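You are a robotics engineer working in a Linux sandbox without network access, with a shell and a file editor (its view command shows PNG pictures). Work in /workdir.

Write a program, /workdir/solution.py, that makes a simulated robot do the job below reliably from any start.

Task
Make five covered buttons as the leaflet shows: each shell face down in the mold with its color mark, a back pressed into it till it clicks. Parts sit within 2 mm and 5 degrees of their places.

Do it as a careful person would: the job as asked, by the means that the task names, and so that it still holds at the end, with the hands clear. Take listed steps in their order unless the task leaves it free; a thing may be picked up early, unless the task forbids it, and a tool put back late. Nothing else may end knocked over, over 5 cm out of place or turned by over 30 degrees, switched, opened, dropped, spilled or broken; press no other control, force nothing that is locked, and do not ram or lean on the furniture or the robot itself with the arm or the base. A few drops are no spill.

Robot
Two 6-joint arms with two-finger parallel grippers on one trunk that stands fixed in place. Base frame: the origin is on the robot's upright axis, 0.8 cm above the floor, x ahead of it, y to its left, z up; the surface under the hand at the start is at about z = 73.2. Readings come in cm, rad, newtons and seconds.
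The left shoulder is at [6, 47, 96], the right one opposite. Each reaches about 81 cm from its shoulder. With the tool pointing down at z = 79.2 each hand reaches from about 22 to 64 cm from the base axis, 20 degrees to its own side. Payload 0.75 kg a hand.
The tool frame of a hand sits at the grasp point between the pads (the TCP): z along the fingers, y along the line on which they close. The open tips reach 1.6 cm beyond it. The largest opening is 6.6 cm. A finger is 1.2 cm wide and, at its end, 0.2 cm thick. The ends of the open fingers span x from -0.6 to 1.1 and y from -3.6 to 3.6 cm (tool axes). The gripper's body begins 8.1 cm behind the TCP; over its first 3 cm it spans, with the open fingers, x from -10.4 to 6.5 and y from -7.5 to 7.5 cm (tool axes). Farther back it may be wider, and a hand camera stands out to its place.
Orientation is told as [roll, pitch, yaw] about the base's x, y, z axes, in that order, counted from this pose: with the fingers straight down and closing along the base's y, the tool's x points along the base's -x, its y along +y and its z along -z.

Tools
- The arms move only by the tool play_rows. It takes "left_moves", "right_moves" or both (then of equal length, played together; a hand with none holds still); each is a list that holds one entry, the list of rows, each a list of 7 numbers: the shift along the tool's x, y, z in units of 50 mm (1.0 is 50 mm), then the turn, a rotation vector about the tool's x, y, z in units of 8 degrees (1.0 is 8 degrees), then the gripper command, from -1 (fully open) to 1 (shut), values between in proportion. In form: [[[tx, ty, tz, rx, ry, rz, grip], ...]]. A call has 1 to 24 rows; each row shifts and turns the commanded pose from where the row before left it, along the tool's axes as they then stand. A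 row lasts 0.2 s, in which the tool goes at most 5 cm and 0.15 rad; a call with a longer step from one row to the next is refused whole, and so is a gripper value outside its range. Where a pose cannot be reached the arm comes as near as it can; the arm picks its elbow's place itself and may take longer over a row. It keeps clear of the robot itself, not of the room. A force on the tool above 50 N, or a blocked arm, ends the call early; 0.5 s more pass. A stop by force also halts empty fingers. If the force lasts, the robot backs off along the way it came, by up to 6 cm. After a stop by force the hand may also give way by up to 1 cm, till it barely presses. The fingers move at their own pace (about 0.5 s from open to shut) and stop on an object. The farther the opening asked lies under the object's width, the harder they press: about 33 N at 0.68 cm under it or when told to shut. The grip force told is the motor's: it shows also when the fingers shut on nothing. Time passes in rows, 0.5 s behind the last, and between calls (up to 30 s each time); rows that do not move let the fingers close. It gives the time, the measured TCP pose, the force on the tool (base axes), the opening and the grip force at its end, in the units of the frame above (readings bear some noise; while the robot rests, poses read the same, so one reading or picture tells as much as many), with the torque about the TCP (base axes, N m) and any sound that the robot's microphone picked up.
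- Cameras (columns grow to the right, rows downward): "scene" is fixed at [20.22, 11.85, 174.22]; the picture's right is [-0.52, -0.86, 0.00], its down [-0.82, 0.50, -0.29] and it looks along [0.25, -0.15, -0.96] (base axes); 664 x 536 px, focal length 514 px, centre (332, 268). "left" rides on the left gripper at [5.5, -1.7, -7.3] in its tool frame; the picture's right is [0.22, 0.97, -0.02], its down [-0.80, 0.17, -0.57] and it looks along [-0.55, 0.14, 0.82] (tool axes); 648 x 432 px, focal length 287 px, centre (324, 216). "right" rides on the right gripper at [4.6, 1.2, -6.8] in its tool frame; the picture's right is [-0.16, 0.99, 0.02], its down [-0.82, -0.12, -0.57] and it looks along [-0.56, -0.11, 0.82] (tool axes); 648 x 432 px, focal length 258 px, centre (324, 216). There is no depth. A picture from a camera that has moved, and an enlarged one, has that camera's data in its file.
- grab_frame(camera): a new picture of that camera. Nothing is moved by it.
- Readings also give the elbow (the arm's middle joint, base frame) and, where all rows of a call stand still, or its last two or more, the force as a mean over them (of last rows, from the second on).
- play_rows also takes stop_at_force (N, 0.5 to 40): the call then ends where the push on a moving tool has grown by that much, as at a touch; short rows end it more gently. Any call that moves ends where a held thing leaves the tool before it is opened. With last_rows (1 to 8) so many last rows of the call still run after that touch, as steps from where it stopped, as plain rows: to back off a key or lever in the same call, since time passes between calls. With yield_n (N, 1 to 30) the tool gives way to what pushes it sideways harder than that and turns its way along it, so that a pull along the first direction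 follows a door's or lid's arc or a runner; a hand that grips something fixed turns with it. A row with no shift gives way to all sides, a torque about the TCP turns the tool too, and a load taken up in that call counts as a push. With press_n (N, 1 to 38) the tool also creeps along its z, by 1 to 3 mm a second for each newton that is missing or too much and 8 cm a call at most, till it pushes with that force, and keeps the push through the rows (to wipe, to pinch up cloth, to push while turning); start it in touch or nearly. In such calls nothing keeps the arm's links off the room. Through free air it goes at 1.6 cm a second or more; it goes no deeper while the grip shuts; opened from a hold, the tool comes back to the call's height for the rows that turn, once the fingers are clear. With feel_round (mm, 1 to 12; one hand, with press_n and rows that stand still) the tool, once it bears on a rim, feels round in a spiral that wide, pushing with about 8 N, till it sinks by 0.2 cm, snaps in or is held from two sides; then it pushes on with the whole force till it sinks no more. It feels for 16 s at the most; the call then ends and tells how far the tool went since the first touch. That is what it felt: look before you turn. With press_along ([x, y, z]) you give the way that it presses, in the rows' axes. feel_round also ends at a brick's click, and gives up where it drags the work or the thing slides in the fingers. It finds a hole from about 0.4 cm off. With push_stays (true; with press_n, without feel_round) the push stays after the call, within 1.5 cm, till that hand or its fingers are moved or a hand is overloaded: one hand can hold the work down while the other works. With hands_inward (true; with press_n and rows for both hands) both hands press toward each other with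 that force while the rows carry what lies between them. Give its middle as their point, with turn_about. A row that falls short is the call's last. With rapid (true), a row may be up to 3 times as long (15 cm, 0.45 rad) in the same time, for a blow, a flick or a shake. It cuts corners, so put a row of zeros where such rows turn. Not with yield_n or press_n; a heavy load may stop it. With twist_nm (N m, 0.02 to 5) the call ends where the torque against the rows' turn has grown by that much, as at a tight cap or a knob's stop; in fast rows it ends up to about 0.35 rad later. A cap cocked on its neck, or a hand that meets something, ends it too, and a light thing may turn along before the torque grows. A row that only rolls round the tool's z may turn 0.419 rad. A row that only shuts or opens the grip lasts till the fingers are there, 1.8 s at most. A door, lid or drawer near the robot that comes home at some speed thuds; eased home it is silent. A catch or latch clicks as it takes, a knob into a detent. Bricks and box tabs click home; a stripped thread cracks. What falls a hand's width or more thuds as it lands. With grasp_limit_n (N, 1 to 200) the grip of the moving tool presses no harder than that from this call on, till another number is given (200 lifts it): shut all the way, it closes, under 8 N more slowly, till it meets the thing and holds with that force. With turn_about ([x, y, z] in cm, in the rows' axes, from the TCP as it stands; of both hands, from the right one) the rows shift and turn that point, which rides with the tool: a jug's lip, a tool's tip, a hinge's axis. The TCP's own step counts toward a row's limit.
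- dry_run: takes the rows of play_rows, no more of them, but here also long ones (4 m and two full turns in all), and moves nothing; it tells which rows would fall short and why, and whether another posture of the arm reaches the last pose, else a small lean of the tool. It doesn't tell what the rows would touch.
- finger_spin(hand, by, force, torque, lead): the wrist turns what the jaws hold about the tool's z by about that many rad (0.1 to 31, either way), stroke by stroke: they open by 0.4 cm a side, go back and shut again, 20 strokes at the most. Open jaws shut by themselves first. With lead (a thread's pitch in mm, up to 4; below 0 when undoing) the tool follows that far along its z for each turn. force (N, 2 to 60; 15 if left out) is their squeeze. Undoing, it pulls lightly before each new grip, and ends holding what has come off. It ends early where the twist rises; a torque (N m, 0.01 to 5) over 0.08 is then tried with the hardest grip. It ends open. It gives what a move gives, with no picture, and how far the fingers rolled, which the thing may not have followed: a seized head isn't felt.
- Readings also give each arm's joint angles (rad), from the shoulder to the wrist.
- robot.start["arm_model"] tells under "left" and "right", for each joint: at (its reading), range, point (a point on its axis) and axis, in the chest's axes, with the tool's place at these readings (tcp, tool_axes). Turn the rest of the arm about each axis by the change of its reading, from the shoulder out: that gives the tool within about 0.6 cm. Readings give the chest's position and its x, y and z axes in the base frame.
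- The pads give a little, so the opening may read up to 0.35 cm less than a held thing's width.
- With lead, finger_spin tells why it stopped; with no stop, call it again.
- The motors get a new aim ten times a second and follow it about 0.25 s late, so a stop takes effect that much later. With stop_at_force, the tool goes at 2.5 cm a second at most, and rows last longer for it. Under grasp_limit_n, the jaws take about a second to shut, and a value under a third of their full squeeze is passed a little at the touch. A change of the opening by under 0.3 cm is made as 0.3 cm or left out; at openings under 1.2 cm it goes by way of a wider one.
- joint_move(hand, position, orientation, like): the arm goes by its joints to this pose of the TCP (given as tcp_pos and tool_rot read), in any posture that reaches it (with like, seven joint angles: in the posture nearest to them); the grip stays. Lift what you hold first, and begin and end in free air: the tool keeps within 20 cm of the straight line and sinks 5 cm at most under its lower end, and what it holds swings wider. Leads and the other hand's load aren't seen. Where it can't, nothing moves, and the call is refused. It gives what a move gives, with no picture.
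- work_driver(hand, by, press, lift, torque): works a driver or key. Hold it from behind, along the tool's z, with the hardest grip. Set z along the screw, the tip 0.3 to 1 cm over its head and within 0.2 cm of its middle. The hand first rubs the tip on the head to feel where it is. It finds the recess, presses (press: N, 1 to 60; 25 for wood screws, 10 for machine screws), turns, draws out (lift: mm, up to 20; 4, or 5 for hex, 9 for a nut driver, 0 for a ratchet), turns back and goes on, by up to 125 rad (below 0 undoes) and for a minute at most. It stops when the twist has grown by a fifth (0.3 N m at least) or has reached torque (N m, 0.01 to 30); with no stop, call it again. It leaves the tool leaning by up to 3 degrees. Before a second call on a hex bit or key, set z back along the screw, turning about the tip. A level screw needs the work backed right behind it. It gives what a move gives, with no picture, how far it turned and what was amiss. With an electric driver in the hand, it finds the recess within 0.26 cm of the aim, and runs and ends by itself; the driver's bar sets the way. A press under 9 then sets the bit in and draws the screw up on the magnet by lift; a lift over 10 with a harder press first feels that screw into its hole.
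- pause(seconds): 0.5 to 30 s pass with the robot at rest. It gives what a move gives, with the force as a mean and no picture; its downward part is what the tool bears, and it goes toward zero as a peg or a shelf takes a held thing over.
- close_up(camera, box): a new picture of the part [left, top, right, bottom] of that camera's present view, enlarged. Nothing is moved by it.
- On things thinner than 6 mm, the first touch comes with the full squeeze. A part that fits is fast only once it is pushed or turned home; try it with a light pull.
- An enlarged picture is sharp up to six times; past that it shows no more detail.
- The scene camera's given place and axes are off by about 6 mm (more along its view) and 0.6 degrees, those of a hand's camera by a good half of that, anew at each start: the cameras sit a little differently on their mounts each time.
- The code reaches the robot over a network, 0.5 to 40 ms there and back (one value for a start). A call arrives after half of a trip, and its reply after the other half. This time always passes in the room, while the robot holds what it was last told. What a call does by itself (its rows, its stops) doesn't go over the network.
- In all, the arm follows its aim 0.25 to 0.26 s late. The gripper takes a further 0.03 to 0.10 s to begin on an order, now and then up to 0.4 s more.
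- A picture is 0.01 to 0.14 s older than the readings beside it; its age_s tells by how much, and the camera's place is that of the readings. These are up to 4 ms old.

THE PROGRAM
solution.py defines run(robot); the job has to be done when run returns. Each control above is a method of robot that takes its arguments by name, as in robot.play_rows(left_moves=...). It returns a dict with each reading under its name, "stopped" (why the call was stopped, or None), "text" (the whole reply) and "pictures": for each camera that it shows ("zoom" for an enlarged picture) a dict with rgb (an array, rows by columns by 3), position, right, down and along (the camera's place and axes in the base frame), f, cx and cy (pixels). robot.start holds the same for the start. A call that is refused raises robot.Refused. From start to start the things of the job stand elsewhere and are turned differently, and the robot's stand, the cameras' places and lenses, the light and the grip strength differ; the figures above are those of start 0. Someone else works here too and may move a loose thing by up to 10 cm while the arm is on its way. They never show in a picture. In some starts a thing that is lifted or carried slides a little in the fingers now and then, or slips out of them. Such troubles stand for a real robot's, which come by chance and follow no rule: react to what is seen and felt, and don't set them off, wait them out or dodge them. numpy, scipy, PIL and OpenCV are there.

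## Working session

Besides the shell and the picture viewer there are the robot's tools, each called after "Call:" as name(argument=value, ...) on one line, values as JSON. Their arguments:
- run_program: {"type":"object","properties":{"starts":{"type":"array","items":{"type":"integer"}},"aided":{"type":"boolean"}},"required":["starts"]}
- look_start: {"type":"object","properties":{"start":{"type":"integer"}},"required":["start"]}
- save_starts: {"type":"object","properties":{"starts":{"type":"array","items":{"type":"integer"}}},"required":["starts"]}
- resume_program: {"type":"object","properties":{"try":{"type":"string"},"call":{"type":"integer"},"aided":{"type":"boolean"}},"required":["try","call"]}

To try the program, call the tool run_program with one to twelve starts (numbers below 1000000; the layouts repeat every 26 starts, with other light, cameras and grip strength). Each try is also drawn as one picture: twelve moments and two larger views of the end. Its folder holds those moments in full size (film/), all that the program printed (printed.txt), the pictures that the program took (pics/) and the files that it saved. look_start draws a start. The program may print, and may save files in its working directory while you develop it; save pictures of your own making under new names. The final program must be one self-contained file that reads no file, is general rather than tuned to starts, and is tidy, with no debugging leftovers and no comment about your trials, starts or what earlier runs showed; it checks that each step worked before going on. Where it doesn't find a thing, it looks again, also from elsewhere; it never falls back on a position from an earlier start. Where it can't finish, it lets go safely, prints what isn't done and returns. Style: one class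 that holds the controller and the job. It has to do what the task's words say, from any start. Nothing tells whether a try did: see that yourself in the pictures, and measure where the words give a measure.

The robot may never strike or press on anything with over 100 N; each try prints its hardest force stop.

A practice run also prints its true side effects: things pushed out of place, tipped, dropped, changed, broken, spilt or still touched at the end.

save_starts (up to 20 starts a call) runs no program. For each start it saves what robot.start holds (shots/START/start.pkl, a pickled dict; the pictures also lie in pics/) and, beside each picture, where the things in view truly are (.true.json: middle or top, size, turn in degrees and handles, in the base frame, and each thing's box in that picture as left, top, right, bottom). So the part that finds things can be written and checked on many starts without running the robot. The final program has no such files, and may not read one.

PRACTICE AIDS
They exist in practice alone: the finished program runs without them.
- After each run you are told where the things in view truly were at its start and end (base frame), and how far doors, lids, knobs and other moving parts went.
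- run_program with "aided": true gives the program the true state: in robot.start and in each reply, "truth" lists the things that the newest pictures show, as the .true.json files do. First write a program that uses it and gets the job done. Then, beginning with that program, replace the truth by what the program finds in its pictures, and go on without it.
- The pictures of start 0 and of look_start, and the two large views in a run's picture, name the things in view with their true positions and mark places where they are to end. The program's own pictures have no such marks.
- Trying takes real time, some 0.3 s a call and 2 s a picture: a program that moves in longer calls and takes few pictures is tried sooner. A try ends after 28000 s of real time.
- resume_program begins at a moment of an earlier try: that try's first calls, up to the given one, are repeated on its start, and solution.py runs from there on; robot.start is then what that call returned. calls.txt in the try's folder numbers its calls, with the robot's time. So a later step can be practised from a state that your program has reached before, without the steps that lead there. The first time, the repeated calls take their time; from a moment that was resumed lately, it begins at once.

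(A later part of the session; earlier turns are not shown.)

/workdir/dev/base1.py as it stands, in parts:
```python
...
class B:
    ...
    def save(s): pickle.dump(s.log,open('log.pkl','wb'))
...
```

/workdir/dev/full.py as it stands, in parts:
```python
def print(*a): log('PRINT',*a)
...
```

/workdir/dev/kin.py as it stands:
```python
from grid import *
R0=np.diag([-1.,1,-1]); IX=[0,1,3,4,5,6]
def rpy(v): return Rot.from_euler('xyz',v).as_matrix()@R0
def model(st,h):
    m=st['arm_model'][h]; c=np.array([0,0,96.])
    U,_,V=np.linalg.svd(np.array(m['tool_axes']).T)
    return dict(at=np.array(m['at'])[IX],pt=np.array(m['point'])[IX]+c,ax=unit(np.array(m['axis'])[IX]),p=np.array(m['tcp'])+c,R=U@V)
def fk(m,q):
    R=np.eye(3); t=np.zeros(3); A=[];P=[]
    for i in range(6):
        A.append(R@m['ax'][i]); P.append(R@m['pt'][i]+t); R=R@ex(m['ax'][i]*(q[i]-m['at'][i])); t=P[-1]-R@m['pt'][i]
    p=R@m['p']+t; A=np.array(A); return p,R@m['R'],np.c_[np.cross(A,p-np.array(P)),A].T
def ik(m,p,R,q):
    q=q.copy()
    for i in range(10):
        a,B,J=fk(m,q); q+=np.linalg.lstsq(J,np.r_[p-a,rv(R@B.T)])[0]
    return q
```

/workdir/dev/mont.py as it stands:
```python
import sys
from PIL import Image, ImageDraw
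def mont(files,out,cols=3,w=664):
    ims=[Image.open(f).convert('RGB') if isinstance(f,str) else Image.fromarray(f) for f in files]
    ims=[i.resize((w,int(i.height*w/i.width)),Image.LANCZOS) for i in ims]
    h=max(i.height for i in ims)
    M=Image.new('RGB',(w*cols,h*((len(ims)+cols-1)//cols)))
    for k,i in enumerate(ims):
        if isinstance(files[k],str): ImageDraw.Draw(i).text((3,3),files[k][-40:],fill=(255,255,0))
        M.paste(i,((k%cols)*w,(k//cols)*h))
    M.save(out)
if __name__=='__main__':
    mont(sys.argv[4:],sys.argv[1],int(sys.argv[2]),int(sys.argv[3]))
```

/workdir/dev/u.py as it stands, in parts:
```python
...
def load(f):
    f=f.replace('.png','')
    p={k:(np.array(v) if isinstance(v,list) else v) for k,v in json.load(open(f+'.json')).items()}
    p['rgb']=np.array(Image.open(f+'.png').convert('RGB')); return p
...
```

View /workdir/runs/036_start217/film.png

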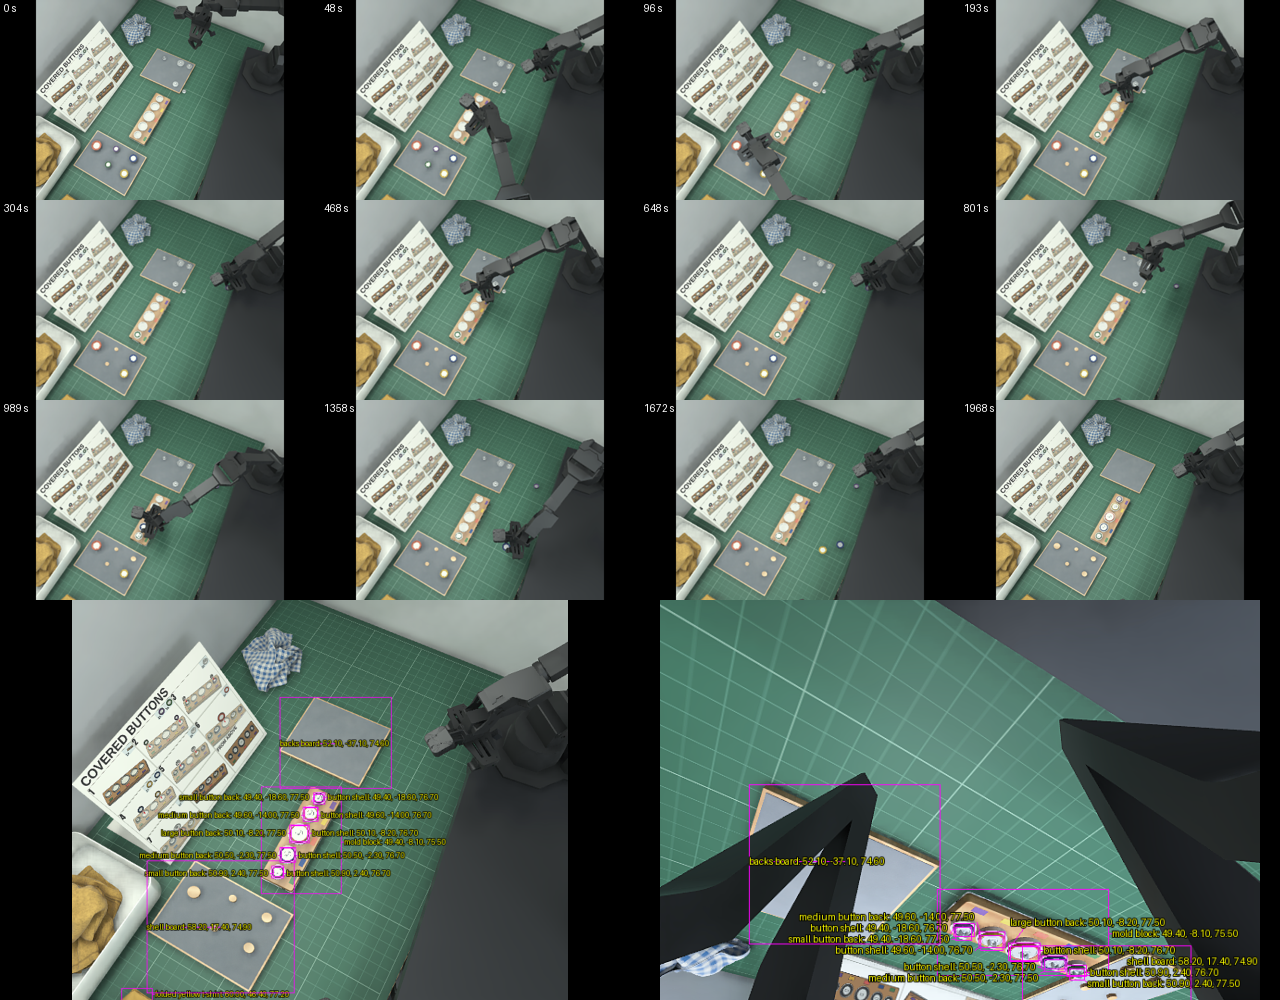

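```bash
cd /workdir && cp solution.py solution_v036.py && cp -r src src_v036 && cat dev/build.sh dev/full.py dev/s.sh dev/seg.sh dev/sum.py; ls runs/036_start217 runs/036_start217/pics | head -30; head -40 runs/036_start217/calls.txt
```

```text
cd /workdir; cat src/*.py dev/tail.py $1 > solution.py; python3 -m py_compile solution.py
def print(*a): log('PRINT',*a)
def fmt(x):
    if isinstance(x,np.ndarray): return show(x) if x.shape==(4,4) else str(x) if x.size<7 else '#'
    if isinstance(x,Record):
        d=vars(x)
        if 'kind' in d: return x.size+' '+x.kind
        if 'side' in d: return x.name
        if 'along' in d: return f'mold{x.along}'
        if 'rgb' in d: return f'v{d.get("n")}'
        if 'before' in d: return f'plan({x.arm.name} {x.cost:.1f} w{x.width:.1f} pitch{np.degrees(np.arcsin(-x.after[2,0])):.0f} skew{np.degrees(norm(gap(x.before,x.after)[3:])):.0f} z{x.after[2,3]:.2f} rest={bool(d.get("rest"))})'
        return '.'
    if callable(x): return ''
    if isinstance(x,(tuple,list)): return '('+' '.join(map(fmt,x))+')' if len(x)<5 else '*'
    return f'{x:.2f}' if isinstance(x,(float,np.floating)) else str(x)
class Full(Logged):
    st=None; steps=[]
    def near(b,part,T):
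        c=[t for t in b.robot.truth or [] if 'button '+part.kind in t['name']]
        if not c or T is None: return ''
        t=min(c,key=lambda t:norm(apply(b.base,t['centre'])[:2]-T[:2,3])); return f"true {apply(b.base,t['centre'])[:2]} d{t['size'][0]} yaw {t['yaw']+np.degrees(yaw_of(b.base)):.0f} tilt {t['tilt']}"
    def recognise(b,view,part,T,within,doubt,leans,turns):
        r=super().recognise(view,part,T,within,doubt,leans,turns)
        if getattr(b,'quiet',None) is not None and part.body is part.shape: b.quiet.append(r[1]); return r
        b.views[view.n].setdefault('rec',[]).append((part.kind,part.size,T,within,doubt,len(leans),r,b.scale))
        log('    rec',fmt(view),fmt(part),len(leans),fmt(r),b.near(part,r[0]) if r[1]>.35 else ''); return r
    def stays(b,arm,shape,T):
        r=super().stays(arm,shape,T); log('    stays',b.robot.n,r,'block' if arm.load else 'part',b.lastfit[1],gap(T,b.lastfit[0])[:3]); return r
    def fit(b,*a):
        b.lastfit=super().fit(*a); return b.lastfit
    def colour(b,*a):
        r=super().colour(*a); log('    colour',r); return r
    def settle(b,arm,hand,*a):
        n=b.robot.n; b.st=[(b.joints(arm),arm.aim,gap(hand,b.hand(arm))[:3],b.true_forward(arm,b.joints(arm))[1][:3])]; b.steps.append((n,a,b.st)); r=super().settle(arm,hand,*a); b.st=None; log('    settle',b.robot.n,b.robot.n-n,gap(hand,b.hand(arm))[:3],'Fz',b.reading[arm.name+'_contact_force'][2]); return r
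    def grip(b,arm,*a):
        r=super().grip(arm,*a); log('    grip',b.robot.n,b.width(arm),b.reading[arm.name+'_gripper_force']); return r
    def measure_load(b,arm,*a):
        b.quiet=[]; r=super().measure_load(arm,*a); g=gap(arm.load.planned,arm.load.held); p=arm.load.part; T=b.hand(arm)@inverse(arm.load.held)
        b.views[b.robot.n]['rec']=[(p.kind,p.size,p.pose,.9,.3,1,(T,max(b.quiet)),b.scale)]
        log('    held',b.robot.n,r,np.array(b.quiet),g[:3],np.round(np.degrees(g[3:])),show(T),b.near(p,T)); b.quiet=None; return r
    def play(b,arm,*a,**k):
        r=super().play(arm,*a,**k)
        if b.st: b.st.append((b.joints(arm),arm.aim))
        if getattr(b,'goal',None) is not None and b.reading[arm.name+'_contact_force'][2]>5: log('      press',b.robot.n,gap(b.goal,b.hand(arm))[:3],b.reading[arm.name+'_contact_force'])
        return r
    def bring_over(b,*a):
        b.goal=None; b.goal=super().bring_over(*a); return b.goal
    def let_go(b,*a):
        b.goal=None; return super().let_go(*a)
    def install(b,arm,mold):
        p=arm.load.part; super().install(arm,mold); log('  SEATED',fmt(p),fmt(mold),show(inverse(b.seat(mold,p.kind))@p.pose))
def wrap(name,pre):
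    def f(b,*a,**k):
        if pre: log(f'{name} n={b.robot.n} t={b.reading["t"]:.0f} cpu={time.process_time():.0f}',*map(fmt,a))
        r=getattr(ButtonMaker,name)(b,*a,**k)
        if not pre: log('   ',name,b.robot.n,*[fmt(x) for x in a if not isinstance(x,np.ndarray)],'->',fmt(r))
        return r
    setattr(Full,name,f)
for n in 'complete take set_down press_back seat_shell scan find_block refind_block straighten'.split(): wrap(n,1)
for n in 'route fit_block spot_block calibrate_fingers'.split(): wrap(n,0)
def run(robot):
    b=Full(robot)
    try: b.work()
    except Exception: log(traceback.format_exc())
    log('END',f'{b.scale:.4f}',[t['size'] for t in robot.start.get('truth') or [] if t['name']=='mold block'],[(bool(m.shell),bool(m.back)) for m in b.molds]); b.dump(); pickle.dump(b.steps,open('steps.pkl','wb'))
cd /workdir; python3 dev/sum.py "$@" | python3 -c "
import sys,re
s=sys.stdin.read()
s=re.sub(r'\(True, True\),? ?','T',s); s=re.sub(r'(scan (\? )*){3,}',lambda m:'scan*%d '%m[0].count('scan'),s)
s=re.sub(r'\[the \w+ arm did not get there: x\] ','',s); s=re.sub(r'\[Not done[^]]*\] ?','',s); s=s.replace('slipped out of the fingers','slipped'); s=re.sub(r'\[an? (small|medium|large) (back|shell) ','[',s)
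s=re.sub(r'((?:scan\S* )?\[[^]]*\] )\1+',r'\1... ',s); print(s)"
# seg.sh run from to
python3 - "$@" <<'P'
import sys,re,glob
d=glob.glob('/workdir/runs/*'+sys.argv[1])[-1] if '_' in sys.argv[1] else sorted(glob.glob('/workdir/runs/*_start'+sys.argv[1]))[-1]
a,b=map(int,sys.argv[2:4]); n=0
for l in open(d+'/log.txt'):
    m=re.search(r'(?:n=|rec v|^\s+[a-z_]+ |call )(\d+)\b',l)
    if m: n=int(m[1])
    if a<=n<=b and 'sure True' not in l and not (len(sys.argv)>4 and re.search(sys.argv[4],l)): print(re.sub(r'(?<=[\s\[-])0\.','.',re.sub(' +',' ',l.strip())).replace(' tilt ',' t').replace(' yaw ',' y')[:260])
P
import sys,re
for d in sys.argv[1:]:
    out=[]
    for l in open(d+'/log.txt'):
        l=re.sub(' +',' ',l.strip())
        if l.startswith('complete'): w=l.split(); out.append(f'\n {w[1][2:]} {w[-2][4:]}{w[-1][0]}')
        elif l.startswith('scan'): out.append('scan')
        elif l.startswith('refind') or l.startswith('straighten'): out.append(l.split()[0].upper()+l.split()[1])
        elif l.startswith('route'):
            m=re.search(r'plan\((\w)\w+ (\S+) w(\S+) pitch(\S+) skew(\S+) .*rest=(\w)',l); out.append(f"{m[1]}{float(m[2]):.0f}p{m[4]}"+(f'k{m[5]}' if m[5]!='0' else '')+('E' if 1<float(m[3])<1.6 else '')+('>' if m[6]=='T' else ''))
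        elif l.startswith('PRINT'): out.append('['+l[6:].replace('Trying again: ','')[:50]+']')
        elif l.startswith('held'):
            v=[[float(x) for x in g.split()] for g in re.findall(r'\[(.*?)\]',l)[:3]]
            if len(v)>2 and ('False' in l or max(map(abs,v[1]))>.25 or max(map(abs,v[2]))>4): out.append(f'H{l.split()[2][0]}{max(map(abs,v[1]))}/{max(map(abs,v[2])):.0f}')
        elif l.startswith('stays') and 'False' in l: out.append('~'+l[6:].replace('False ',''))
        elif 'sure False' in l: out.append('?')
        elif l.startswith('!!') and 'snap' not in l: out.append('!'+l.split()[2]+' '+(l.split('(')[1][:40] if 'out of reach' in l else l[12:80]))
        elif l.startswith('END') or 'Error' in l or 'Mishap:' in l: out.append('\n '+l)
        elif l.startswith('SEATED'):
            m=re.search(r'\[(.*)\] yaw (\S+) tilt (\S+)',l); v=[float(x) for x in m[1].split()]
            if max(map(abs,v))>.12 or float(m[3])>0 or ('back' in l and abs(abs(float(m[2]))-90)>3): out.append(f'S{v} {m[2]} t{m[3]}')
    s=' '.join(out); s=re.sub(r'\n (?=[^\n]{0,32}\n)','| ',s)
    print('==',d,s)
runs/036_start217:
calls.txt
film
film.png
pics
printed.txt
solution.py

runs/036_start217/pics:
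000_left.json
000_left.png
000_right.json
000_right.png
000_scene.json
000_scene.png
001_left.json
001_left.png
002_right.json
002_right.png
006_right.json
006_right.png
008_right.json
008_right.png
011_right.json
011_right.png
013_right.json
013_right.png
014_zoom.json
014_zoom.png
018_left.json
1 0.2 s grab_frame
2 0.2 s grab_frame
3 3.1 s play_rows
4 5.0 s play_rows
5 5.1 s grab_frame
6 7.5 s play_rows
7 7.6 s grab_frame
8 12.8 s play_rows
9 12.8 s grab_frame
10 15.3 s play_rows
11 15.3 s grab_frame
12 15.5 s close_up
13 17.9 s play_rows
14 20.6 s play_rows
15 20.6 s grab_frame
16 23.3 s play_rows
17 23.3 s grab_frame
18 28.6 s play_rows
19 28.6 s grab_frame
20 31.1 s play_rows
21 31.1 s grab_frame
22 31.2 s close_up
23 33.8 s play_rows
24 33.8 s grab_frame
25 37.5 s play_rows
26 40.3 s play_rows
27 40.3 s grab_frame
28 40.7 s close_up
29 44.5 s play_rows
30 47.8 s play_rows
31 47.9 s grab_frame
32 48.1 s close_up
33 51.9 s play_rows
34 51.9 s grab_frame
35 55.5 s close_up
36 56.2 s close_up
37 57.1 s close_up
38 58.1 s close_up
39 58.8 s close_up
40 61.0 s play_rows
```

```bash
cd /workdir && sh dev/build.sh dev/full.py && echo ok
```

```text
ok
```

Call:
run_program(starts=[217,209,215], aided=true)

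```text
start 217: the program ran to its end; ended at 2216 s after 1993 calls; force stops 0; side effects: cb back purple is still touched; picture: runs/037_start217/film.png
truly, at the start (base frame, cm): mold block middle [49.8, -8.4, 75.5], turned -96.0 degrees; button shell middle [58.1, 19.2, 76.1], turned -130.0 degrees; button shell middle [49.1, 12.6, 76.1], turned -96.0 degrees; button shell middle [66.9, 13.6, 76.1], turned -96.0 degrees; button shell middle [49.9, 20.0, 76.1], turned -96.0 degrees; button shell middle [58.0, 11.5, 76.1], turned -96.0 degrees; small button back middle [56.6, -43.1, 75.6], turned 44.0 degrees; medium button back middle [42.4, -43.2, 75.6], turned -79.0 degrees; large button back middle [47.3, -43.5, 75.6], turned -79.0 degrees; medium button back middle [45.3, -30.3, 75.6], turned -85.0 degrees; small button back middle [40.0, -28.6, 74.7], turned -163.0 degrees; backs board middle [52.1, -37.1, 74.6], turned -95.0 degrees; folded yellow t-shirt middle [60.0, 46.4, 77.2], turned -95.0 degrees; folded yellow t-shirt middle [61.0, 46.7, 75.1], turned -98.0 degrees
truly, at the end (base frame, cm): mold block middle [49.9, -8.1, 75.5], turned -96.0 degrees; button shell middle [49.8, -18.5, 77.3], turned 172.0 degrees; button shell middle [51.2, -2.4, 76.7], turned -150.0 degrees; button shell middle [50.6, -8.2, 76.7], turned 124.0 degrees; button shell middle [50.0, -14.0, 76.7], turned -157.0 degrees; button shell middle [49.6, -18.6, 76.6], turned 144.0 degrees; small button back middle [17.5, -4.5, 74.7], turned 118.0 degrees; medium button back middle [50.0, -14.0, 77.5], turned -98.0 degrees; large button back middle [50.6, -8.2, 77.5], turned -98.0 degrees; medium button back middle [51.2, -2.4, 77.5], turned -97.0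 degrees; small button back middle [49.7, -18.5, 78.1], turned -155.0 degrees; backs board middle [52.1, -37.1, 74.6], turned -95.0 degrees; button leaflet middle [82.2, -12.5, 87.5], turned -98.0 degrees; shell board middle [58.2, 17.4, 74.9], turned -96.0 degrees; folded yellow t-shirt middle [60.0, 46.4, 77.2], turned -95.0 degrees; folded yellow t-shirt middle [61.0, 46.7, 75.1], turned -98.0 degrees

start 209: the program ran to its end; ended at 444 s after 468 calls; force stops 0; side effects: none; picture: runs/037_start209/film.png
truly, at the start (base frame, cm): mold block middle [48.9, -3.1, 75.6], turned -100.0 degrees; button shell middle [59.6, 23.8, 76.3], turned -100.0 degrees; button shell middle [49.4, 17.3, 76.3], turned -100.0 degrees; button shell middle [67.2, 17.5, 76.3], turned -100.0 degrees; button shell middle [50.8, 25.3, 76.3], turned -100.0 degrees; button shell middle [58.2, 15.7, 76.3], turned -100.0 degrees; small button back middle [37.3, -33.4, 75.7], turned 42.0 degrees; medium button back middle [40.7, -35.5, 75.7], turned 55.0 degrees; large button back middle [56.0, -38.1, 75.7], turned 73.0 degrees; medium button back middle [40.1, -21.4, 75.7], turned 86.0 degrees; small button back middle [39.5, -25.3, 75.7], turned 129.0 degrees; backs board middle [49.3, -30.1, 74.6], turned -99.0 degrees; shell board middle [58.9, 22.0, 74.9], turned -100.0 degrees
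truly, at the end (base frame, cm): mold block middle [48.9, -3.1, 75.6], turned -100.0 degrees; button shell middle [51.6, 7.9, 76.9], turned -118.0 degrees; button shell middle [50.8, 2.8, 76.9], turned -97.0 degrees; button shell middle [49.7, -3.3, 76.9], turned -133.0 degrees; button shell middle [48.6, -9.4, 76.9], turned -155.0 degrees; button shell middle [47.8, -14.4, 76.9], turned 180.0 degrees; small button back middle [47.8, -14.4, 77.7], turned 80.0 degrees; medium button back middle [48.6, -9.4, 77.7], turned 80.0 degrees; large button back middle [49.7, -3.3, 77.7], turned 80.0 degrees; medium button back middle [50.8, 2.8, 77.7], turned -100.0 degrees; small button back middle [51.6, 7.9, 77.7], turned -99.0 degrees; backs board middle [49.3, -30.1, 74.6], turned -99.0 degrees; shell board middle [58.9, 22.0, 74.9], turned -100.0 degrees; button leaflet middle [80.3, -10.8, 87.3], turned -102.0 degrees; folded yellow t-shirt middle [62.4, 50.9, 77.2], turned -99.0 degrees; folded yellow t-shirt middle [63.5, 51.1, 75.1], turned -101.0 degrees

start 215: the program ran to its end; ended at 570 s after 521 calls; force stops 0; side effects: none; picture: runs/037_start215/film.png
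truly, at the start (base frame, cm): mold block middle [54.1, 0.1, 74.6], turned -88.0 degrees; button shell middle [58.8, 28.7, 75.2], turned -88.0 degrees; button shell middle [50.7, 20.0, 75.2], turned -88.0 degrees; button shell middle [67.1, 24.0, 75.2], turned -88.0 degrees; button shell middle [50.4, 28.3, 75.2], turned -88.0 degrees; button shell middle [59.2, 20.4, 75.2], turned -88.0 degrees; small button back middle [55.9, -33.4, 74.8], turned -138.0 degrees; medium button back middle [74.9, -29.1, 73.8], turned -34.0 degrees; large button back middle [49.7, -36.0, 74.8], turned 167.0 degrees; medium button back middle [48.7, -27.3, 74.6], turned 101.0 degrees; small button back middle [46.7, -19.7, 73.8], turned -159.0 degrees; backs board middle [60.8, -26.2, 73.7], turned -88.0 degrees; shell board middle [58.5, 26.8, 73.9], turned -88.0 degrees
truly, at the end (base frame, cm): mold block middle [54.1, 0.1, 74.6], turned -88.0 degrees; button shell middle [54.5, 10.6, 75.8], turned -108.0 degrees; button shell middle [54.6, 5.8, 75.8], turned -115.0 degrees; button shell middle [54.8, 0.1, 75.8], turned -110.0 degrees; button shell middle [55.1, -5.7, 75.8], turned 175.0 degrees; button shell middle [55.4, -10.3, 75.8], turned 146.0 degrees; medium button back middle [55.1, -5.7, 76.6], turned 92.0 degrees; large button back middle [54.8, 0.1, 76.6], turned 61.0 degrees; medium button back middle [54.6, 5.8, 76.6], turned 92.0 degrees; small button back middle [54.5, 10.6, 76.6], turned -87.0 degrees; backs board middle [61.0, -26.1, 73.7], turned -87.0 degrees; shell board middle [58.5, 26.8, 73.9], turned -88.0 degrees; button leaflet middle [86.6, 0.6, 85.9], turned -94.0 degrees
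```

```bash
cd /workdir && sh dev/s.sh runs/037_*
```

```text
== runs/037_start209 | 32 11.2s scan l2p15 | 72 -11.2s l6p20> HT0.26/1 r2p5 | 128 11.2b scan r7p-0> l2p20 | 196 -11.2b r1p5 | 231 6.2s l2p20 | 264 -6.2s l6p5> r2p5 | 322 6.2b r4p40 | 363 -6.2b r1p5 | 399 0.0s l3p35 | 434 0.0b r2p20 | 468 11.2s | 468 -11.2s | 468 11.2b | 468 -11.2b | 468 6.2s | 468 -6.2s | 468 6.2b | 468 -6.2b | 468 0.0s | 468 0.0b 
 END 1.0076 [[28.2, 9.1, 2.9]] [TTTTT]
== runs/037_start215 | 32 11.2s scan l2p15 | 67 -11.2s l6p10> r2p20 | 126 11.2b scan r7p5> l2p15 
 194 -11.2b r3p25 [is not where it was] scan scan r3p25 | 256 6.2s l2p20 | 288 -6.2s l6p5> r2p25 | 344 6.2b r10p-5> l3p25 | 407 -6.2b r21p50k29 HT0.39/1 | 449 0.0s l3p30 
 481 0.0b r48p35 S[-0.03, -0.08, 0.03] 58.5 t0.0 | 521 11.2s | 521 -11.2s | 521 11.2b | 521 -11.2b | 521 6.2s | 521 -6.2s | 521 6.2b | 521 -6.2b | 521 0.0s | 521 0.0b 
 END 0.9330 [[26.1, 8.4, 2.7]] [TTTTT]
== runs/037_start217 ? ? ? 
 32 11.2s scan l2p25 ? ? ? ? ? S[-0.13, -0.06, 0.17] 15.0 t0.0 
 73 -11.2s l6p20> ? ? ? ? r1p5 r1p5 REFIND_BLOCKn=123 ? REFIND_BLOCKn=131 ? REFIND_BLOCKn=140 ? 
 166 11.2b scan r5p-35 HT0.26/5 HT0.21/18 [cannot be put down as it is held] HT0.21/17 scan l10p5> ? r7p-35 l10p5> ? r7p-35 l10p5> ? r7p-35 l10p5> [does not show clearly] l10p5> ? r7p-35 l10p5> ? r7p-35 l10p5> ? r8p-35 l10p5> [does not show clearly] l10p5> ? r8p-35 l10p5> ? r7p-35 l10p5> ? r8p-35 l10p5> [does not show clearly] l10p5> ? r8p-35 l10p5> ? r7p-35 l10p5> ? r7p-35 l10p5> [does not show clearly] l5p30 ? l5p30 ? ? ? ? ? ? S[-0.06, 0.14, 0.13] 107.3 t0.0 
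 416 -11.2b r1p5 !430 stopped in row 8 (right hand): the held thing left the tool; the com [the right arm did not get there: stopped in row 8 ] [slipped] scan r9p40k14 ~461 block 0.26 [ 0.03 -0.13 0. ] ~467 block 0.26 [-0.03 -0.12 -0.06] ~473 block 0.27 [-0.01 -0.13 -0.07] ~486 block 0.26 [ 0. -0.12 -0.06] [the back does not click] scan ? r1p-0 r1p-0 [the back does not click] scan r2p5 [the back does not click] scan ? r2p20 r2p20 [the back does not click] scan ? r4p20 r4p20 [the back does not click] scan ? r4p-15 r4p15 [the back does not click] scan ? r3p-20 r4p-20 [the back does not click] scan r3p-20 REFIND_BLOCKn=1019 ? REFIND_BLOCKn=1025 ? ~1035 block 0.19 [ 0.12 0.05 -0.01] REFIND_BLOCKn=1038 ? ~1048 block 0.19 [0.04 0.05 0. ] ~1063 block 0.21 [ 0.09 -0.01 0.01] ~1069 block 0.26 [-0.07 -0.04 -0.01] REFIND_BLOCKn=1072 ? ~1083 block 0.18 [-0.03 -0.03 -0.02] ~1096 block 0.10 [ 0.03 0.02 -0. ] ~1102 block 0.17 [ 0.12 -0.01 0.01] ~1108 block 0.11 [-0.02 -0.02 -0.01] ~1114 block 0.20 [ 0.03 -0.01 -0.02] [the back does not click] [Giving up: a small back does not get to its seat] | 1122 6.2s scan l2p25 | 1172 -6.2s l6p5> r1p5 r1p5 | 1248 6.2b r5p-30 | 1290 -6.2b r5p-35 | 1322 0.0s l9p35> r2p10 r2p15 | 1389 0.0b r6p-35 | 1429 11.2s | 1429 -11.2s | 1429 11.2b 
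 1429 -11.2b scan*3 r20p-55 [the fingers missed a small back] r37p50 scan r6p-30 [the back does not click] scan r10p-5 [the back does not click] scan r12p-10 !1645 row 1: the arm would meet the robot's bo [the right arm did not get there: out of reach] r12p10 !1648 row 4: the arm would meet the robot's bo [the right arm did not get there: out of reach] r8p20 !1653 row 1: the arm would meet the robot's bo [the right arm did not get there: out of reach] r8p25 !1656 row 20: the arm would meet the robot's b [the right arm did not get there: out of reach] r8p-5 !1659 row 21: the arm would meet the robot's b [the right arm did not get there: out of reach] r10p-20 !1662 row 19: the arm would meet the robot's b [the right arm did not get there: out of reach] r11p30 !1664 row 12: the arm would meet the robot's b [the right arm did not get there: out of reach] l12p-10> r6p10 r6p10 [the back does not click] scan r6p-5 r6p-5 [the back does not click] scan r6p-10 r6p-10 [the back does not click] scan r7p20 r7p20 [the back does not click] [Giving up: a small back does not get to its seat] | 1993 6.2s | 1993 -6.2s | 1993 6.2b | 1993 -6.2b | 1993 0.0s | 1993 0.0b 
 END 0.9391 [[26.3, 8.4, 2.7]] [TTTT(True, False)]
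```

```bash
cd /workdir && sed -n 1,130p runs/037_start217/log.txt | cut -c1-200
```

```text
  look 1 left sure True [ 0.15  0.08 -0.17] [ 4.1  2.3 -0.9]
  look 2 right sure True [0.16 0.03 0.01] [ 2.06 -2.49 -2.4 ]
  look 5 right sure True [-0.29 -0.08  0.05] [-0.35 -0.15  0.08]
  look 7 right sure True [-0.11  0.01  0.05] [0.08 0.04 0.1 ]
    calibrate_fingers 12 right * -> 0.99
  look 15 left sure True [ 1.53  0.17 -0.01] [ 0.06  0.51 -0.1 ]
  look 17 left sure True [ 0.25 -0.31  0.03] [-1.03 -0.72 -0.16]
  look 19 left sure True [ 0.57 -1.04 -0.11] [0.79 0.   0.14]
  look 21 left sure False [-0.03 -0.03  0.04] [ 0.   -0.06 -0.01]
    calibrate_fingers 22 left * -> 0.99
find_block n=22 t=31 cpu=2
  look 24 left sure False [ 0.04 -0.05  0.03] [ 0.01 -0.04  0.01]
    spot_block 24 v24 (0.93 1.00 1.07) -> ([54.68 -2.1   2.7 ] yaw 0.3 tilt 0.0 0.93)
    spot_block 27 v27 (0.93) -> ([50.69 -2.52  2.7 ] yaw -0.5 tilt 0.0 0.94)
    fit_block 28 (v27) 0.50 -> ([50.58 -2.58  2.88] yaw 0.1 tilt 0.0 0.70)
    fit_block 28 (v27) 0.50 -> ([50.58 -2.58  2.88] yaw 0.1 tilt 0.0 0.70)
    fit_block 28 (v27) 0.50 -> ([50.58 -2.58  2.88] yaw 0.1 tilt 0.0 0.70)
    fit_block 28 (v27) 0.30 -> ([50.61 -2.55  2.72] yaw 0.1 tilt 0.0 0.70)
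    fit_block 28 (v27) 0.30 -> ([50.61 -2.55  2.72] yaw 0.1 tilt 0.0 0.70)
    fit_block 28 (v27) 0.30 -> ([50.61 -2.55  2.72] yaw 0.1 tilt 0.0 0.70)
    fit_block 28 (v27 v28) 0.20 -> ([50.62 -2.53  2.73] yaw 0.1 tilt 0.0 0.68)
    fit_block 28 (v27 v28) 0.20 -> ([50.62 -2.53  2.73] yaw 0.1 tilt 0.0 0.68)
    fit_block 28 (v27 v28) 0.20 -> ([50.62 -2.53  2.73] yaw 0.1 tilt 0.0 0.68)
    fit_block 28 (v27 v28) 0.10 -> ([50.62 -2.53  2.72] yaw 0.1 tilt 0.0 0.68)
    fit_block 28 (v27 v28) 0.10 -> ([50.62 -2.53  2.72] yaw 0.1 tilt 0.0 0.68)
    fit_block 28 (v27 v28) 0.10 -> ([50.62 -2.53  2.72] yaw 0.1 tilt 0.0 0.68)
    colour [-0.79  0.23  0.56]
    colour [ 0.69  0.04 -0.73]
    colour [-0.11 -0.64  0.76]
  look 31 left sure False [-0.01 -0.05  0.05] [-0.02 -0.02  0.03]
    spot_block 31 v31 (0.94) -> ([54.74 -1.59  2.72] yaw -0.6 tilt 0.0 0.94)
    fit_block 32 (v31) 0.50 -> ([54.77 -1.66  2.7 ] yaw -0.5 tilt 0.0 0.70)
    fit_block 32 (v31) 0.50 -> ([54.77 -1.66  2.7 ] yaw -0.5 tilt 0.0 0.70)
    fit_block 32 (v31) 0.50 -> ([54.77 -1.66  2.7 ] yaw -0.5 tilt 0.0 0.70)
    fit_block 32 (v31) 0.30 -> ([54.75 -1.65  2.71] yaw -0.5 tilt 0.0 0.70)
    fit_block 32 (v31) 0.30 -> ([54.75 -1.65  2.71] yaw -0.5 tilt 0.0 0.70)
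    fit_block 32 (v31) 0.30 -> ([54.75 -1.65  2.71] yaw -0.5 tilt 0.0 0.70)
    fit_block 32 (v31 v32) 0.20 -> ([54.67 -1.65  2.82] yaw -0.6 tilt 0.0 0.71)
    fit_block 32 (v31 v32) 0.20 -> ([54.67 -1.65  2.82] yaw -0.6 tilt 0.0 0.71)
    fit_block 32 (v31 v32) 0.20 -> ([54.67 -1.65  2.82] yaw -0.6 tilt 0.0 0.71)
    fit_block 32 (v31 v32) 0.10 -> ([54.74 -1.67  2.73] yaw -0.6 tilt 0.0 0.71)
    fit_block 32 (v31 v32) 0.10 -> ([54.74 -1.67  2.73] yaw -0.6 tilt 0.0 0.71)
    fit_block 32 (v31 v32) 0.10 -> ([54.74 -1.67  2.73] yaw -0.6 tilt 0.0 0.71)
    colour [-0.71  0.7   0.01]
    colour [-0.64 -0.12  0.76]
    colour [ 0.8  -0.26 -0.54]
complete n=32 t=47 cpu=6 mold11.2 shell
scan n=33 t=51 cpu=6 left shell
  look 34 left sure True [-0.36 -0.75  0.07] [-0.22  0.44 -0.13]
    rec v35 small shell 1 ([57.55 25.76  2.61] yaw 27.4 tilt 0.1 0.87) true [54.67 25.69] d2.7 yaw -124 tilt 0
    rec v35 medium shell 1 ([57.86 25.67  1.63] yaw 10.0 tilt 0.6 0.24) 
    rec v35 large shell 1 ([57.87 26.14  1.06] yaw 5.5 tilt 0.7 0.19) 
    colour [-0.64  0.76 -0.13]
    rec v36 small shell 1 ([49.67 25.59  2.61] yaw -0.7 tilt 0.2 0.24) 
    rec v36 medium shell 1 ([49.33 25.64  2.56] yaw 13.2 tilt 0.3 0.95) true [46.43 25.6 ] d3.6 yaw -90 tilt 0
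    rec v36 large shell 1 ([49.36 25.72  1.16] yaw -0.5 tilt 0.3 0.22) 
    colour [ 0.47  0.34 -0.81]
    rec v37 small shell 1 ([58.32 18.17  2.57] yaw 5.2 tilt 0.2 0.89) true [55.39 18.02] d2.7 yaw -90 tilt 0
    rec v37 medium shell 1 ([58.31 18.46  2.21] yaw 18.1 tilt 0.5 0.24) 
    rec v37 large shell 1 ([58.22 18.84  2.1 ] yaw -4.7 tilt 1.4 0.18) 
    colour [-0.24 -0.56  0.8 ]
    rec v38 medium shell 1 ([49.33 18.17  2.53] yaw -14.5 tilt 0.4 0.91) true [46.43 18.16] d3.6 yaw -90 tilt 0
    rec v38 large shell 1 ([49.28 18.22  1.11] yaw 2.2 tilt 0.7 0.21) 
    colour [-0.66 -0.09  0.75]
    rec v39 large shell 1 ([66.93 21.16  2.54] yaw 18.8 tilt 0.4 0.87) true [64.02 21.06] d4.5 yaw -90 tilt 0
    colour [ 0.79 -0.2  -0.59]
take n=39 t=51 cpu=12 small shell mold11.2
    route 39 small shell mold11.2 -> plan(left 1.9 w2.7 pitch25 skew0 z-0.26 rest=False)
  look 42 left sure False [-0.03 -0.04  0.04] [-0.02 -0.05  0.09]
    rec v43 small shell 1 ([57.38 26.34  2.54] yaw 27.6 tilt 1.4 0.82) true [54.67 25.69] d2.7 yaw -124 tilt 0
  look 45 left sure False [-0.05 -0.09  0.01] [ 0.04 -0.07  0.14]
    stays 45 True part 0.69 [-0.02 -0.05 -0.01]
    settle 46 1 [-0.02  0.11  0.03] Fz 3.20
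    settle 48 2 [0.   0.07 0.04] Fz 3.90
    grip 49 2.60 24.30
seat_shell n=49 t=66 cpu=13 left mold11.2
  look 53 left sure False [-0.06 -0.02  0.05] [-0.03 -0.03  0.02]
    fit_block 53 (v53) 0.25 -> ([54.22 -2.    2.39] yaw -0.7 tilt 0.0 0.32)
    spot_block 53 v53 (0.94) -> ([53.71 -1.76  2.72] yaw 0.0 tilt 0.0 0.91)
    fit_block 53 (v53) 0.40 -> ([53.79 -2.12  2.51] yaw -0.5 tilt 0.0 0.63)
    fit_block 54 (v53 v54) 0.08 -> ([53.81 -2.12  2.52] yaw -0.4 tilt 0.0 0.63)
    fit_block 54 (v54) 0.08 -> ([53.83 -2.12  2.52] yaw -0.2 tilt 0.0 0.64)
    held 55 True [0.67 0.67 0.66] [0.05 0.   0.01] [-0.  3.  0.] [55.06  9.19  6.26] yaw 14.3 tilt 3.6 true [51.58  8.66] d2.7 yaw -138 tilt 3
  look 57 left sure False [-0.04 -0.05  0.05] [-0.02 -0.11  0.1 ]
    stays 57 True block 0.67 [-0.04 -0.08  0.07]
    settle 62 5 [-0.04  0.05 -0.04] Fz 3.00
    settle 67 5 [-0.07  0.04 -0.08] Fz 2.50
    grip 69 3.90 0.00
  look 72 left sure False [-0.06 -0.03  0.03] [-0.04 -0.08  0.06]
    rec v73 small shell 1 ([53.75  8.34  3.06] yaw 12.9 tilt 1.4 0.82) true [50.16  7.8 ] d2.7 yaw -138 tilt 0
  SEATED small shell mold11.2 [-0.13 -0.06  0.17] yaw 15.0 tilt 0.0
complete n=73 t=86 cpu=14 mold-11.2 shell
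take n=73 t=86 cpu=14 small shell mold-11.2
    route 73 small shell mold-11.2 -> plan(left 6.0 w2.7 pitch20 skew0 z-0.30 rest=True)
  look 77 left sure False [-0.03 -0.01  0.07] [-0.01 -0.03 -0.01]
    rec v78 small shell 1 ([58.56 18.82  2.55] yaw 5.5 tilt 0.9 0.86) true [55.39 18.02] d2.7 yaw -90 tilt 0
  look 80 left sure False [ 0.01 -0.03  0.04] [-0.04  0.01 -0.04]
    stays 80 True part 0.66 [ 0.01 -0.06 -0.05]
    settle 82 2 [0.07 0.04 0.02] Fz 2.60
    settle 85 3 [ 0.05 -0.09 -0.07] Fz 2.90
    grip 86 2.63 23.70
set_down n=86 t=96 cpu=15 left .
  look 90 left sure False [-0.02  0.02  0.05] [-0.12 -0.1   0.04]
    held 91 True [0.66 0.66 0.67] [ 0.06 -0.05 -0.09] [-1.  2.  0.] [28.17  3.96  3.37] yaw -60.1 tilt 3.3 true [24.06  4.49] d2.7 yaw -157 tilt 2
    settle 93 1 [-0.04  0.24 -0.03] Fz 3.80
    grip 95 3.93 0.10
  look 98 left sure False [-0.06  0.01  0.01] [-0.07 -0.12  0.06]
    rec v99 small shell 1 ([27.79  3.6   0.95] yaw -32.0 tilt 1.3 0.84) true [23.6   4.14] d2.7 yaw -156 tilt 0
take n=99 t=107 cpu=16 small shell mold-11.2
    route 99 small shell mold-11.2 -> plan(right 1.4 w2.7 pitch5 skew0 z-0.43 rest=False)
  look 104 right sure True [ 0.12 -0.03  0.02] [-0.13 -0.18  0.02]
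    rec v105 small shell 1 ([29.13  4.06  1.03] yaw -59.8 tilt 0.1 0.86) true [23.6   4.14] d2.7 yaw -156 tilt 0
    route 105 small shell mold-11.2 -> plan(right 1.4 w2.7 pitch5 skew0 z-0.43 rest=False)
    rec v108 small shell 1 ([29.14  4.07  1.02] yaw -32.2 tilt 0.1 0.83) true [23.6   4.14] d2.7 yaw -156 tilt 0
    stays 110 True part 0.55 [ 0.01  0.02 -0.03]
    settle 112 2 [-0.02  0.01 -0.02] Fz 2.00
    settle 118 6 [ 0.04 -0.07 -0.11] Fz 2.90
    grip 119 2.63 24.00
seat_shell n=119 t=127 cpu=17 right mold-11.2
    fit_block 123 (v123) 0.25 -> ([53.97 -2.18  2.8 ] yaw 0.9 tilt 0.0 0.06)
    spot_block 123 v123 (0.94) -> None
    fit_block 123 (v123) 0.40 -> ([54.46 -2.54  2.89] yaw 3.4 tilt 0.0 0.25)
refind_block n=123 t=131 cpu=18
  look 127 left sure False [-0.02 -0.04  0.05] [-0.04 -0.01  0.06]
    fit_block 127 (v127) 0.25 -> ([54.19 -2.57  2.64] yaw -0.7 tilt 0.0 0.62)
    fit_block 131 (v131) 0.25 -> ([54.21 -2.64  2.76] yaw -0.9 tilt 0.0 0.06)
    spot_block 131 v131 (0.94) -> None
    fit_block 131 (v131) 0.40 -> ([54.27 -2.8   2.68] yaw -1.2 tilt 0.0 0.06)
refind_block n=131 t=146 cpu=18
  look 135 left sure False [-0.02 -0.05  0.04] [-0.03 -0.05  0.04]
```

```bash
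cd /workdir && cat dev/lib.py | head -40; cat dev/dv.py | head -60; ls runs/037_start217/pics | head -30; cat runs/037_start217/pics/001_left.json
```

```text
import sys, glob, pickle, json, os
sys.path.insert(0,'/workdir/dev')
from mont import mont
from PIL import Image
_src=''.join(open(f).read() for f in sorted(glob.glob('/workdir/src/*.py')))+open('/workdir/dev/tail.py').read()
_n=__name__; __name__='lib'
open('/tmp/libsrc.py','w').write(_src)
exec(compile(_src,'/tmp/libsrc.py','exec'))
def load_run(d):
    D=pickle.load(open(d+'/views.pkl','rb')); V={}
    files=sorted(f for f in glob.glob(d+'/pics/*.png') if not os.path.basename(f).startswith('000'))
    files.sort(key=lambda f:int(os.path.basename(f).split('_')[0]))
    assert len(files)>=len(D['views']),(len(files),len(D['views']))
    for (n,v),f in zip(sorted(D['views'].items()),files):
        V[n]=Record(**v,file=f,n=n)
    return D,V
def pic(v):
    v.rgb=np.array(Image.open(v.file).convert('RGB'))
    v.hidden=None; v.slopes=None; v.fields={}
    return v
class Off(ButtonMaker):
    def __init__(s,scale=1.): s.random=np.random.default_rng(0); s.scale=scale
    def width(s,arm): return arm.width
def masked(v):
    pic(v)
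    if v.arm!='scene': Off().mask_fingers(v,v)
    return v
def draw(v,shape,T,im=None,txt=''):
    im=v.rgb.copy() if im is None else im
    for p in Off.outline(v,shape,T)[1]: cv2.circle(im,tuple(np.round(p*16).astype(int).tolist()),20,(255,0,0),-1,cv2.LINE_AA,4)
    if txt: cv2.putText(im,txt,(5,30),0,1,(255,255,0),2)
    return im
from kin import *
for row,d in enumerate(sorted(glob.glob('runs/*'))[-1:]):
    s=int(d.split('start')[1]); st=pickle.load(open(f'shots/{s}/start.pkl','rb')); L=pickle.load(open(d+'/log.pkl','rb'))
    t=truth(s)[0]; yaw=np.radians(t['yaw']+90); z=t['foot_top_z'][0];org=locate(load(f'shots/{s}/pics/000_scene'),yaw,z,scene=True)['raw']
    h='right'; m=model(st,h); pics=sorted(glob.glob(d+'/pics/*right.png'))[1:]
    p0=st['pictures'][h]; tc=camR(p0).T@(np.array(st[h+'_tcp_pos'])-p0['position'])
    for e in L[1:]:
        r=e['last']; q=np.array(r[h+'_joint angles'])[IX]
        if e['name']=='grab_frame':
            p=load(pics.pop(0)); g=locate(p,yaw,z,org); tt=g['position']+camR(g)@tc; J=fk(m,q)[2]; e6=np.r_[tt-r[h+'_tcp_pos'],rv(camR(g)@camR(p).T)]
            print(q,e6[:3],np.degrees(e6[3:]).round(1),np.degrees(np.linalg.solve(J,e6)).round(1))
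000_left.json
000_left.png
000_right.json
000_right.png
000_scene.json
000_scene.png
001_left.json
001_left.png
002_right.json
002_right.png
006_right.json
006_right.png
008_right.json
008_right.png
011_right.json
011_right.png
013_right.json
013_right.png
014_zoom.json
014_zoom.png
018_left.json
018_left.png
021_left.json
021_left.png
024_left.json
024_left.png
026_left.json
026_left.png
027_zoom.json
027_zoom.png
{"position": [32.83, 62.36, 101.87], "right": [-0.2218, 0.9748, 0.0264], "down": [0.7906, 0.1639, 0.59], "along": [0.5707, 0.1517, -0.8069], "f": 286.7, "cx": 324.0, "cy": 216.0, "age_s": 0.027}
```

```bash
cd /workdir && cat dev/mont.py; python3 - <<'E'
import sys; sys.path.insert(0,'dev')
from PIL import Image
d='runs/037_start217/pics/'
fs=['001_left','018_left','021_left','024_left','026_left','002_right']
W=Image.new('RGB',(648*2,432*3))
for i,f in enumerate(fs): W.paste(Image.open(d+f+'.png'),(648*(i%2),432*(i//2)))
W.save('/tmp/m.png')
import glob,json
for d in sorted(glob.glob('runs/03[0-6]*'))+sorted(glob.glob('shots/*')):
    try: print(d[-14:],[json.load(open(d+f'/pics/000_{h}.json'))['position'] for h in ('left','right')])
    except Exception as e: pass
E
```

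```text
import sys
from PIL import Image, ImageDraw
def mont(files,out,cols=3,w=664):
    ims=[Image.open(f).convert('RGB') if isinstance(f,str) else Image.fromarray(f) for f in files]
    ims=[i.resize((w,int(i.height*w/i.width)),Image.LANCZOS) for i in ims]
    h=max(i.height for i in ims)
    M=Image.new('RGB',(w*cols,h*((len(ims)+cols-1)//cols)))
    for k,i in enumerate(ims):
        if isinstance(files[k],str): ImageDraw.Draw(i).text((3,3),files[k][-40:],fill=(255,255,0))
        M.paste(i,((k%cols)*w,(k//cols)*h))
    M.save(out)
if __name__=='__main__':
    mont(sys.argv[4:],sys.argv[1],int(sys.argv[2]),int(sys.argv[3]))
ns/030_start10 [[29.81, 4.84, 105.82], [32.52, -29.37, 110.36]]
ns/030_start11 [[28.51, 8.28, 107.42], [36.84, -27.48, 108.94]]
ns/030_start12 [[27.18, 12.97, 112.66], [37.18, -24.74, 105.69]]
ns/030_start14 [[29.37, 4.14, 109.56], [26.09, -15.35, 115.86]]
ns/030_start18 [[34.35, 59.28, 102.46], [27.14, -25.64, 114.12]]
ns/030_start20 [[27.76, 9.92, 111.37], [31.28, -19.6, 106.51]]
ns/030_start25 [[33.53, 13.47, 103.38], [27.41, -13.96, 112.11]]
ns/030_start48 [[27.34, 12.04, 111.44], [27.43, -13.44, 109.32]]
ns/031_start27 [[29.7, 3.77, 102.52], [30.82, -19.89, 111.23]]
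ns/031_start39 [[21.68, 8.37, 112.86], [27.66, -12.31, 108.52]]
ns/031_start49 [[33.61, 14.17, 105.33], [31.25, -18.49, 110.5]]
ns/031_start50 [[23.08, 0.4, 110.77], [29.18, -32.15, 113.26]]
ns/032_start37 [[29.57, 4.81, 106.33], [26.83, -15.32, 113.65]]
ns/032_start38 [[22.74, 5.86, 114.13], [27.47, -12.29, 107.78]]
ns/033_start37 [[29.57, 4.81, 106.33], [26.83, -15.32, 113.65]]
ns/033_start38 [[22.74, 5.86, 114.13], [27.47, -12.29, 107.78]]
ns/034_start37 [[29.57, 4.81, 106.33], [26.83, -15.32, 113.65]]
ns/034_start38 [[22.74, 5.86, 114.13], [27.47, -12.29, 107.78]]
ns/035_start27 [[29.7, 3.77, 102.52], [30.82, -19.89, 111.23]]
ns/035_start39 [[21.68, 8.37, 112.86], [27.66, -12.31, 108.52]]
ns/035_start49 [[33.61, 14.17, 105.33], [31.25, -18.49, 110.5]]
ns/035_start50 [[23.08, 0.4, 110.77], [29.18, -32.15, 113.26]]
s/036_start208 [[28.71, 8.63, 110.61], [26.31, -14.54, 113.64]]
s/036_start209 [[29.07, 3.79, 102.95], [32.22, -27.26, 115.91]]
s/036_start210 [[28.43, 8.97, 111.31], [24.66, -18.19, 116.08]]
s/036_start211 [[21.88, 10.59, 113.99], [27.19, -12.22, 110.26]]
s/036_start212 [[26.87, 13.16, 109.42], [27.21, -12.42, 107.58]]
s/036_start213 [[31.72, 17.93, 106.45], [26.92, -13.07, 111.85]]
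s/036_start214 [[28.37, 7.15, 108.84], [36.1, -29.8, 112.53]]
s/036_start215 [[28.05, 8.25, 105.79], [31.51, -17.44, 106.85]]
s/036_start216 [[29.53, 2.12, 103.85], [33.37, -32.51, 112.23]]
s/036_start217 [[32.83, 62.36, 101.87], [35.36, -35.53, 111.25]]
s/036_start218 [[29.93, 1.8, 105.58], [30.62, -28.64, 113.86]]
s/036_start219 [[27.77, 11.01, 110.84], [29.64, -21.5, 113.8]]
shots/0 [[27.7, 10.19, 108.17], [31.72, -19.41, 110.95]]
shots/1 [[23.01, 4.88, 113.63], [34.43, -29.48, 105.9]]
shots/10 [[29.81, 4.84, 105.82], [32.52, -29.37, 110.36]]
shots/11 [[28.51, 8.28, 107.42], [36.84, -27.48, 108.94]]
shots/12 [[27.18, 12.97, 112.66], [37.18, -24.74, 105.69]]
shots/13 [[28.84, 6.89, 107.35], [19.05, -65.32, 111.46]]
shots/14 [[29.37, 4.14, 109.56], [26.09, -15.35, 115.86]]
shots/15 [[26.54, 14.17, 110.98], [21.48, -10.57, 114.86]]
shots/16 [[29.81, 67.95, 112.1], [25.7, -17.1, 113.97]]
shots/17 [[34.04, 12.0, 104.26], [31.71, -17.75, 110.34]]
shots/18 [[34.35, 59.28, 102.46], [27.14, -25.64, 114.12]]
shots/19 [[26.67, 13.03, 108.89], [29.34, -7.67, 108.48]]
shots/2 [[27.01, 12.62, 112.85], [31.08, -20.31, 113.46]]
shots/20 [[27.76, 9.92, 111.37], [31.28, -19.6, 106.51]]
shots/21 [[29.62, 6.37, 110.42], [17.81, -66.73, 115.3]]
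shots/22 [[31.51, 18.05, 109.76], [27.65, -12.05, 110.79]]
shots/23 [[27.16, 12.6, 107.12], [30.87, -19.36, 110.16]]
shots/24 [[23.65, 3.21, 112.18], [29.56, -22.63, 109.32]]
shots/25 [[33.53, 13.47, 103.38], [27.41, -13.96, 112.11]]
shots/26 [[28.41, 9.64, 105.76], [22.16, -8.54, 113.07]]
shots/27 [[29.7, 3.77, 102.52], [30.82, -19.89, 111.23]]
shots/28 [[29.5, 7.14, 107.65], [32.09, -17.76, 108.15]]
shots/29 [[33.76, 14.27, 104.86], [26.47, -14.27, 111.07]]
shots/3 [[28.01, 11.39, 108.96], [27.43, -11.13, 108.46]]
shots/30 [[32.16, 17.8, 107.81], [20.82, -9.87, 115.65]]
shots/31 [[28.14, 11.01, 109.04], [28.85, -9.76, 107.63]]
shots/4 [[31.18, 18.84, 109.58], [27.12, -11.73, 108.26]]
shots/5 [[21.86, 9.26, 113.23], [28.06, -12.31, 110.79]]
shots/6 [[23.26, 3.12, 112.04], [39.66, -25.04, 106.16]]
shots/7 [[29.39, 5.47, 103.62], [31.81, -18.28, 110.03]]
shots/8 [[30.05, 4.7, 108.9], [28.76, -27.27, 113.75]]
shots/9 [[30.31, 2.2, 102.42], [28.13, -24.55, 114.07]]
```

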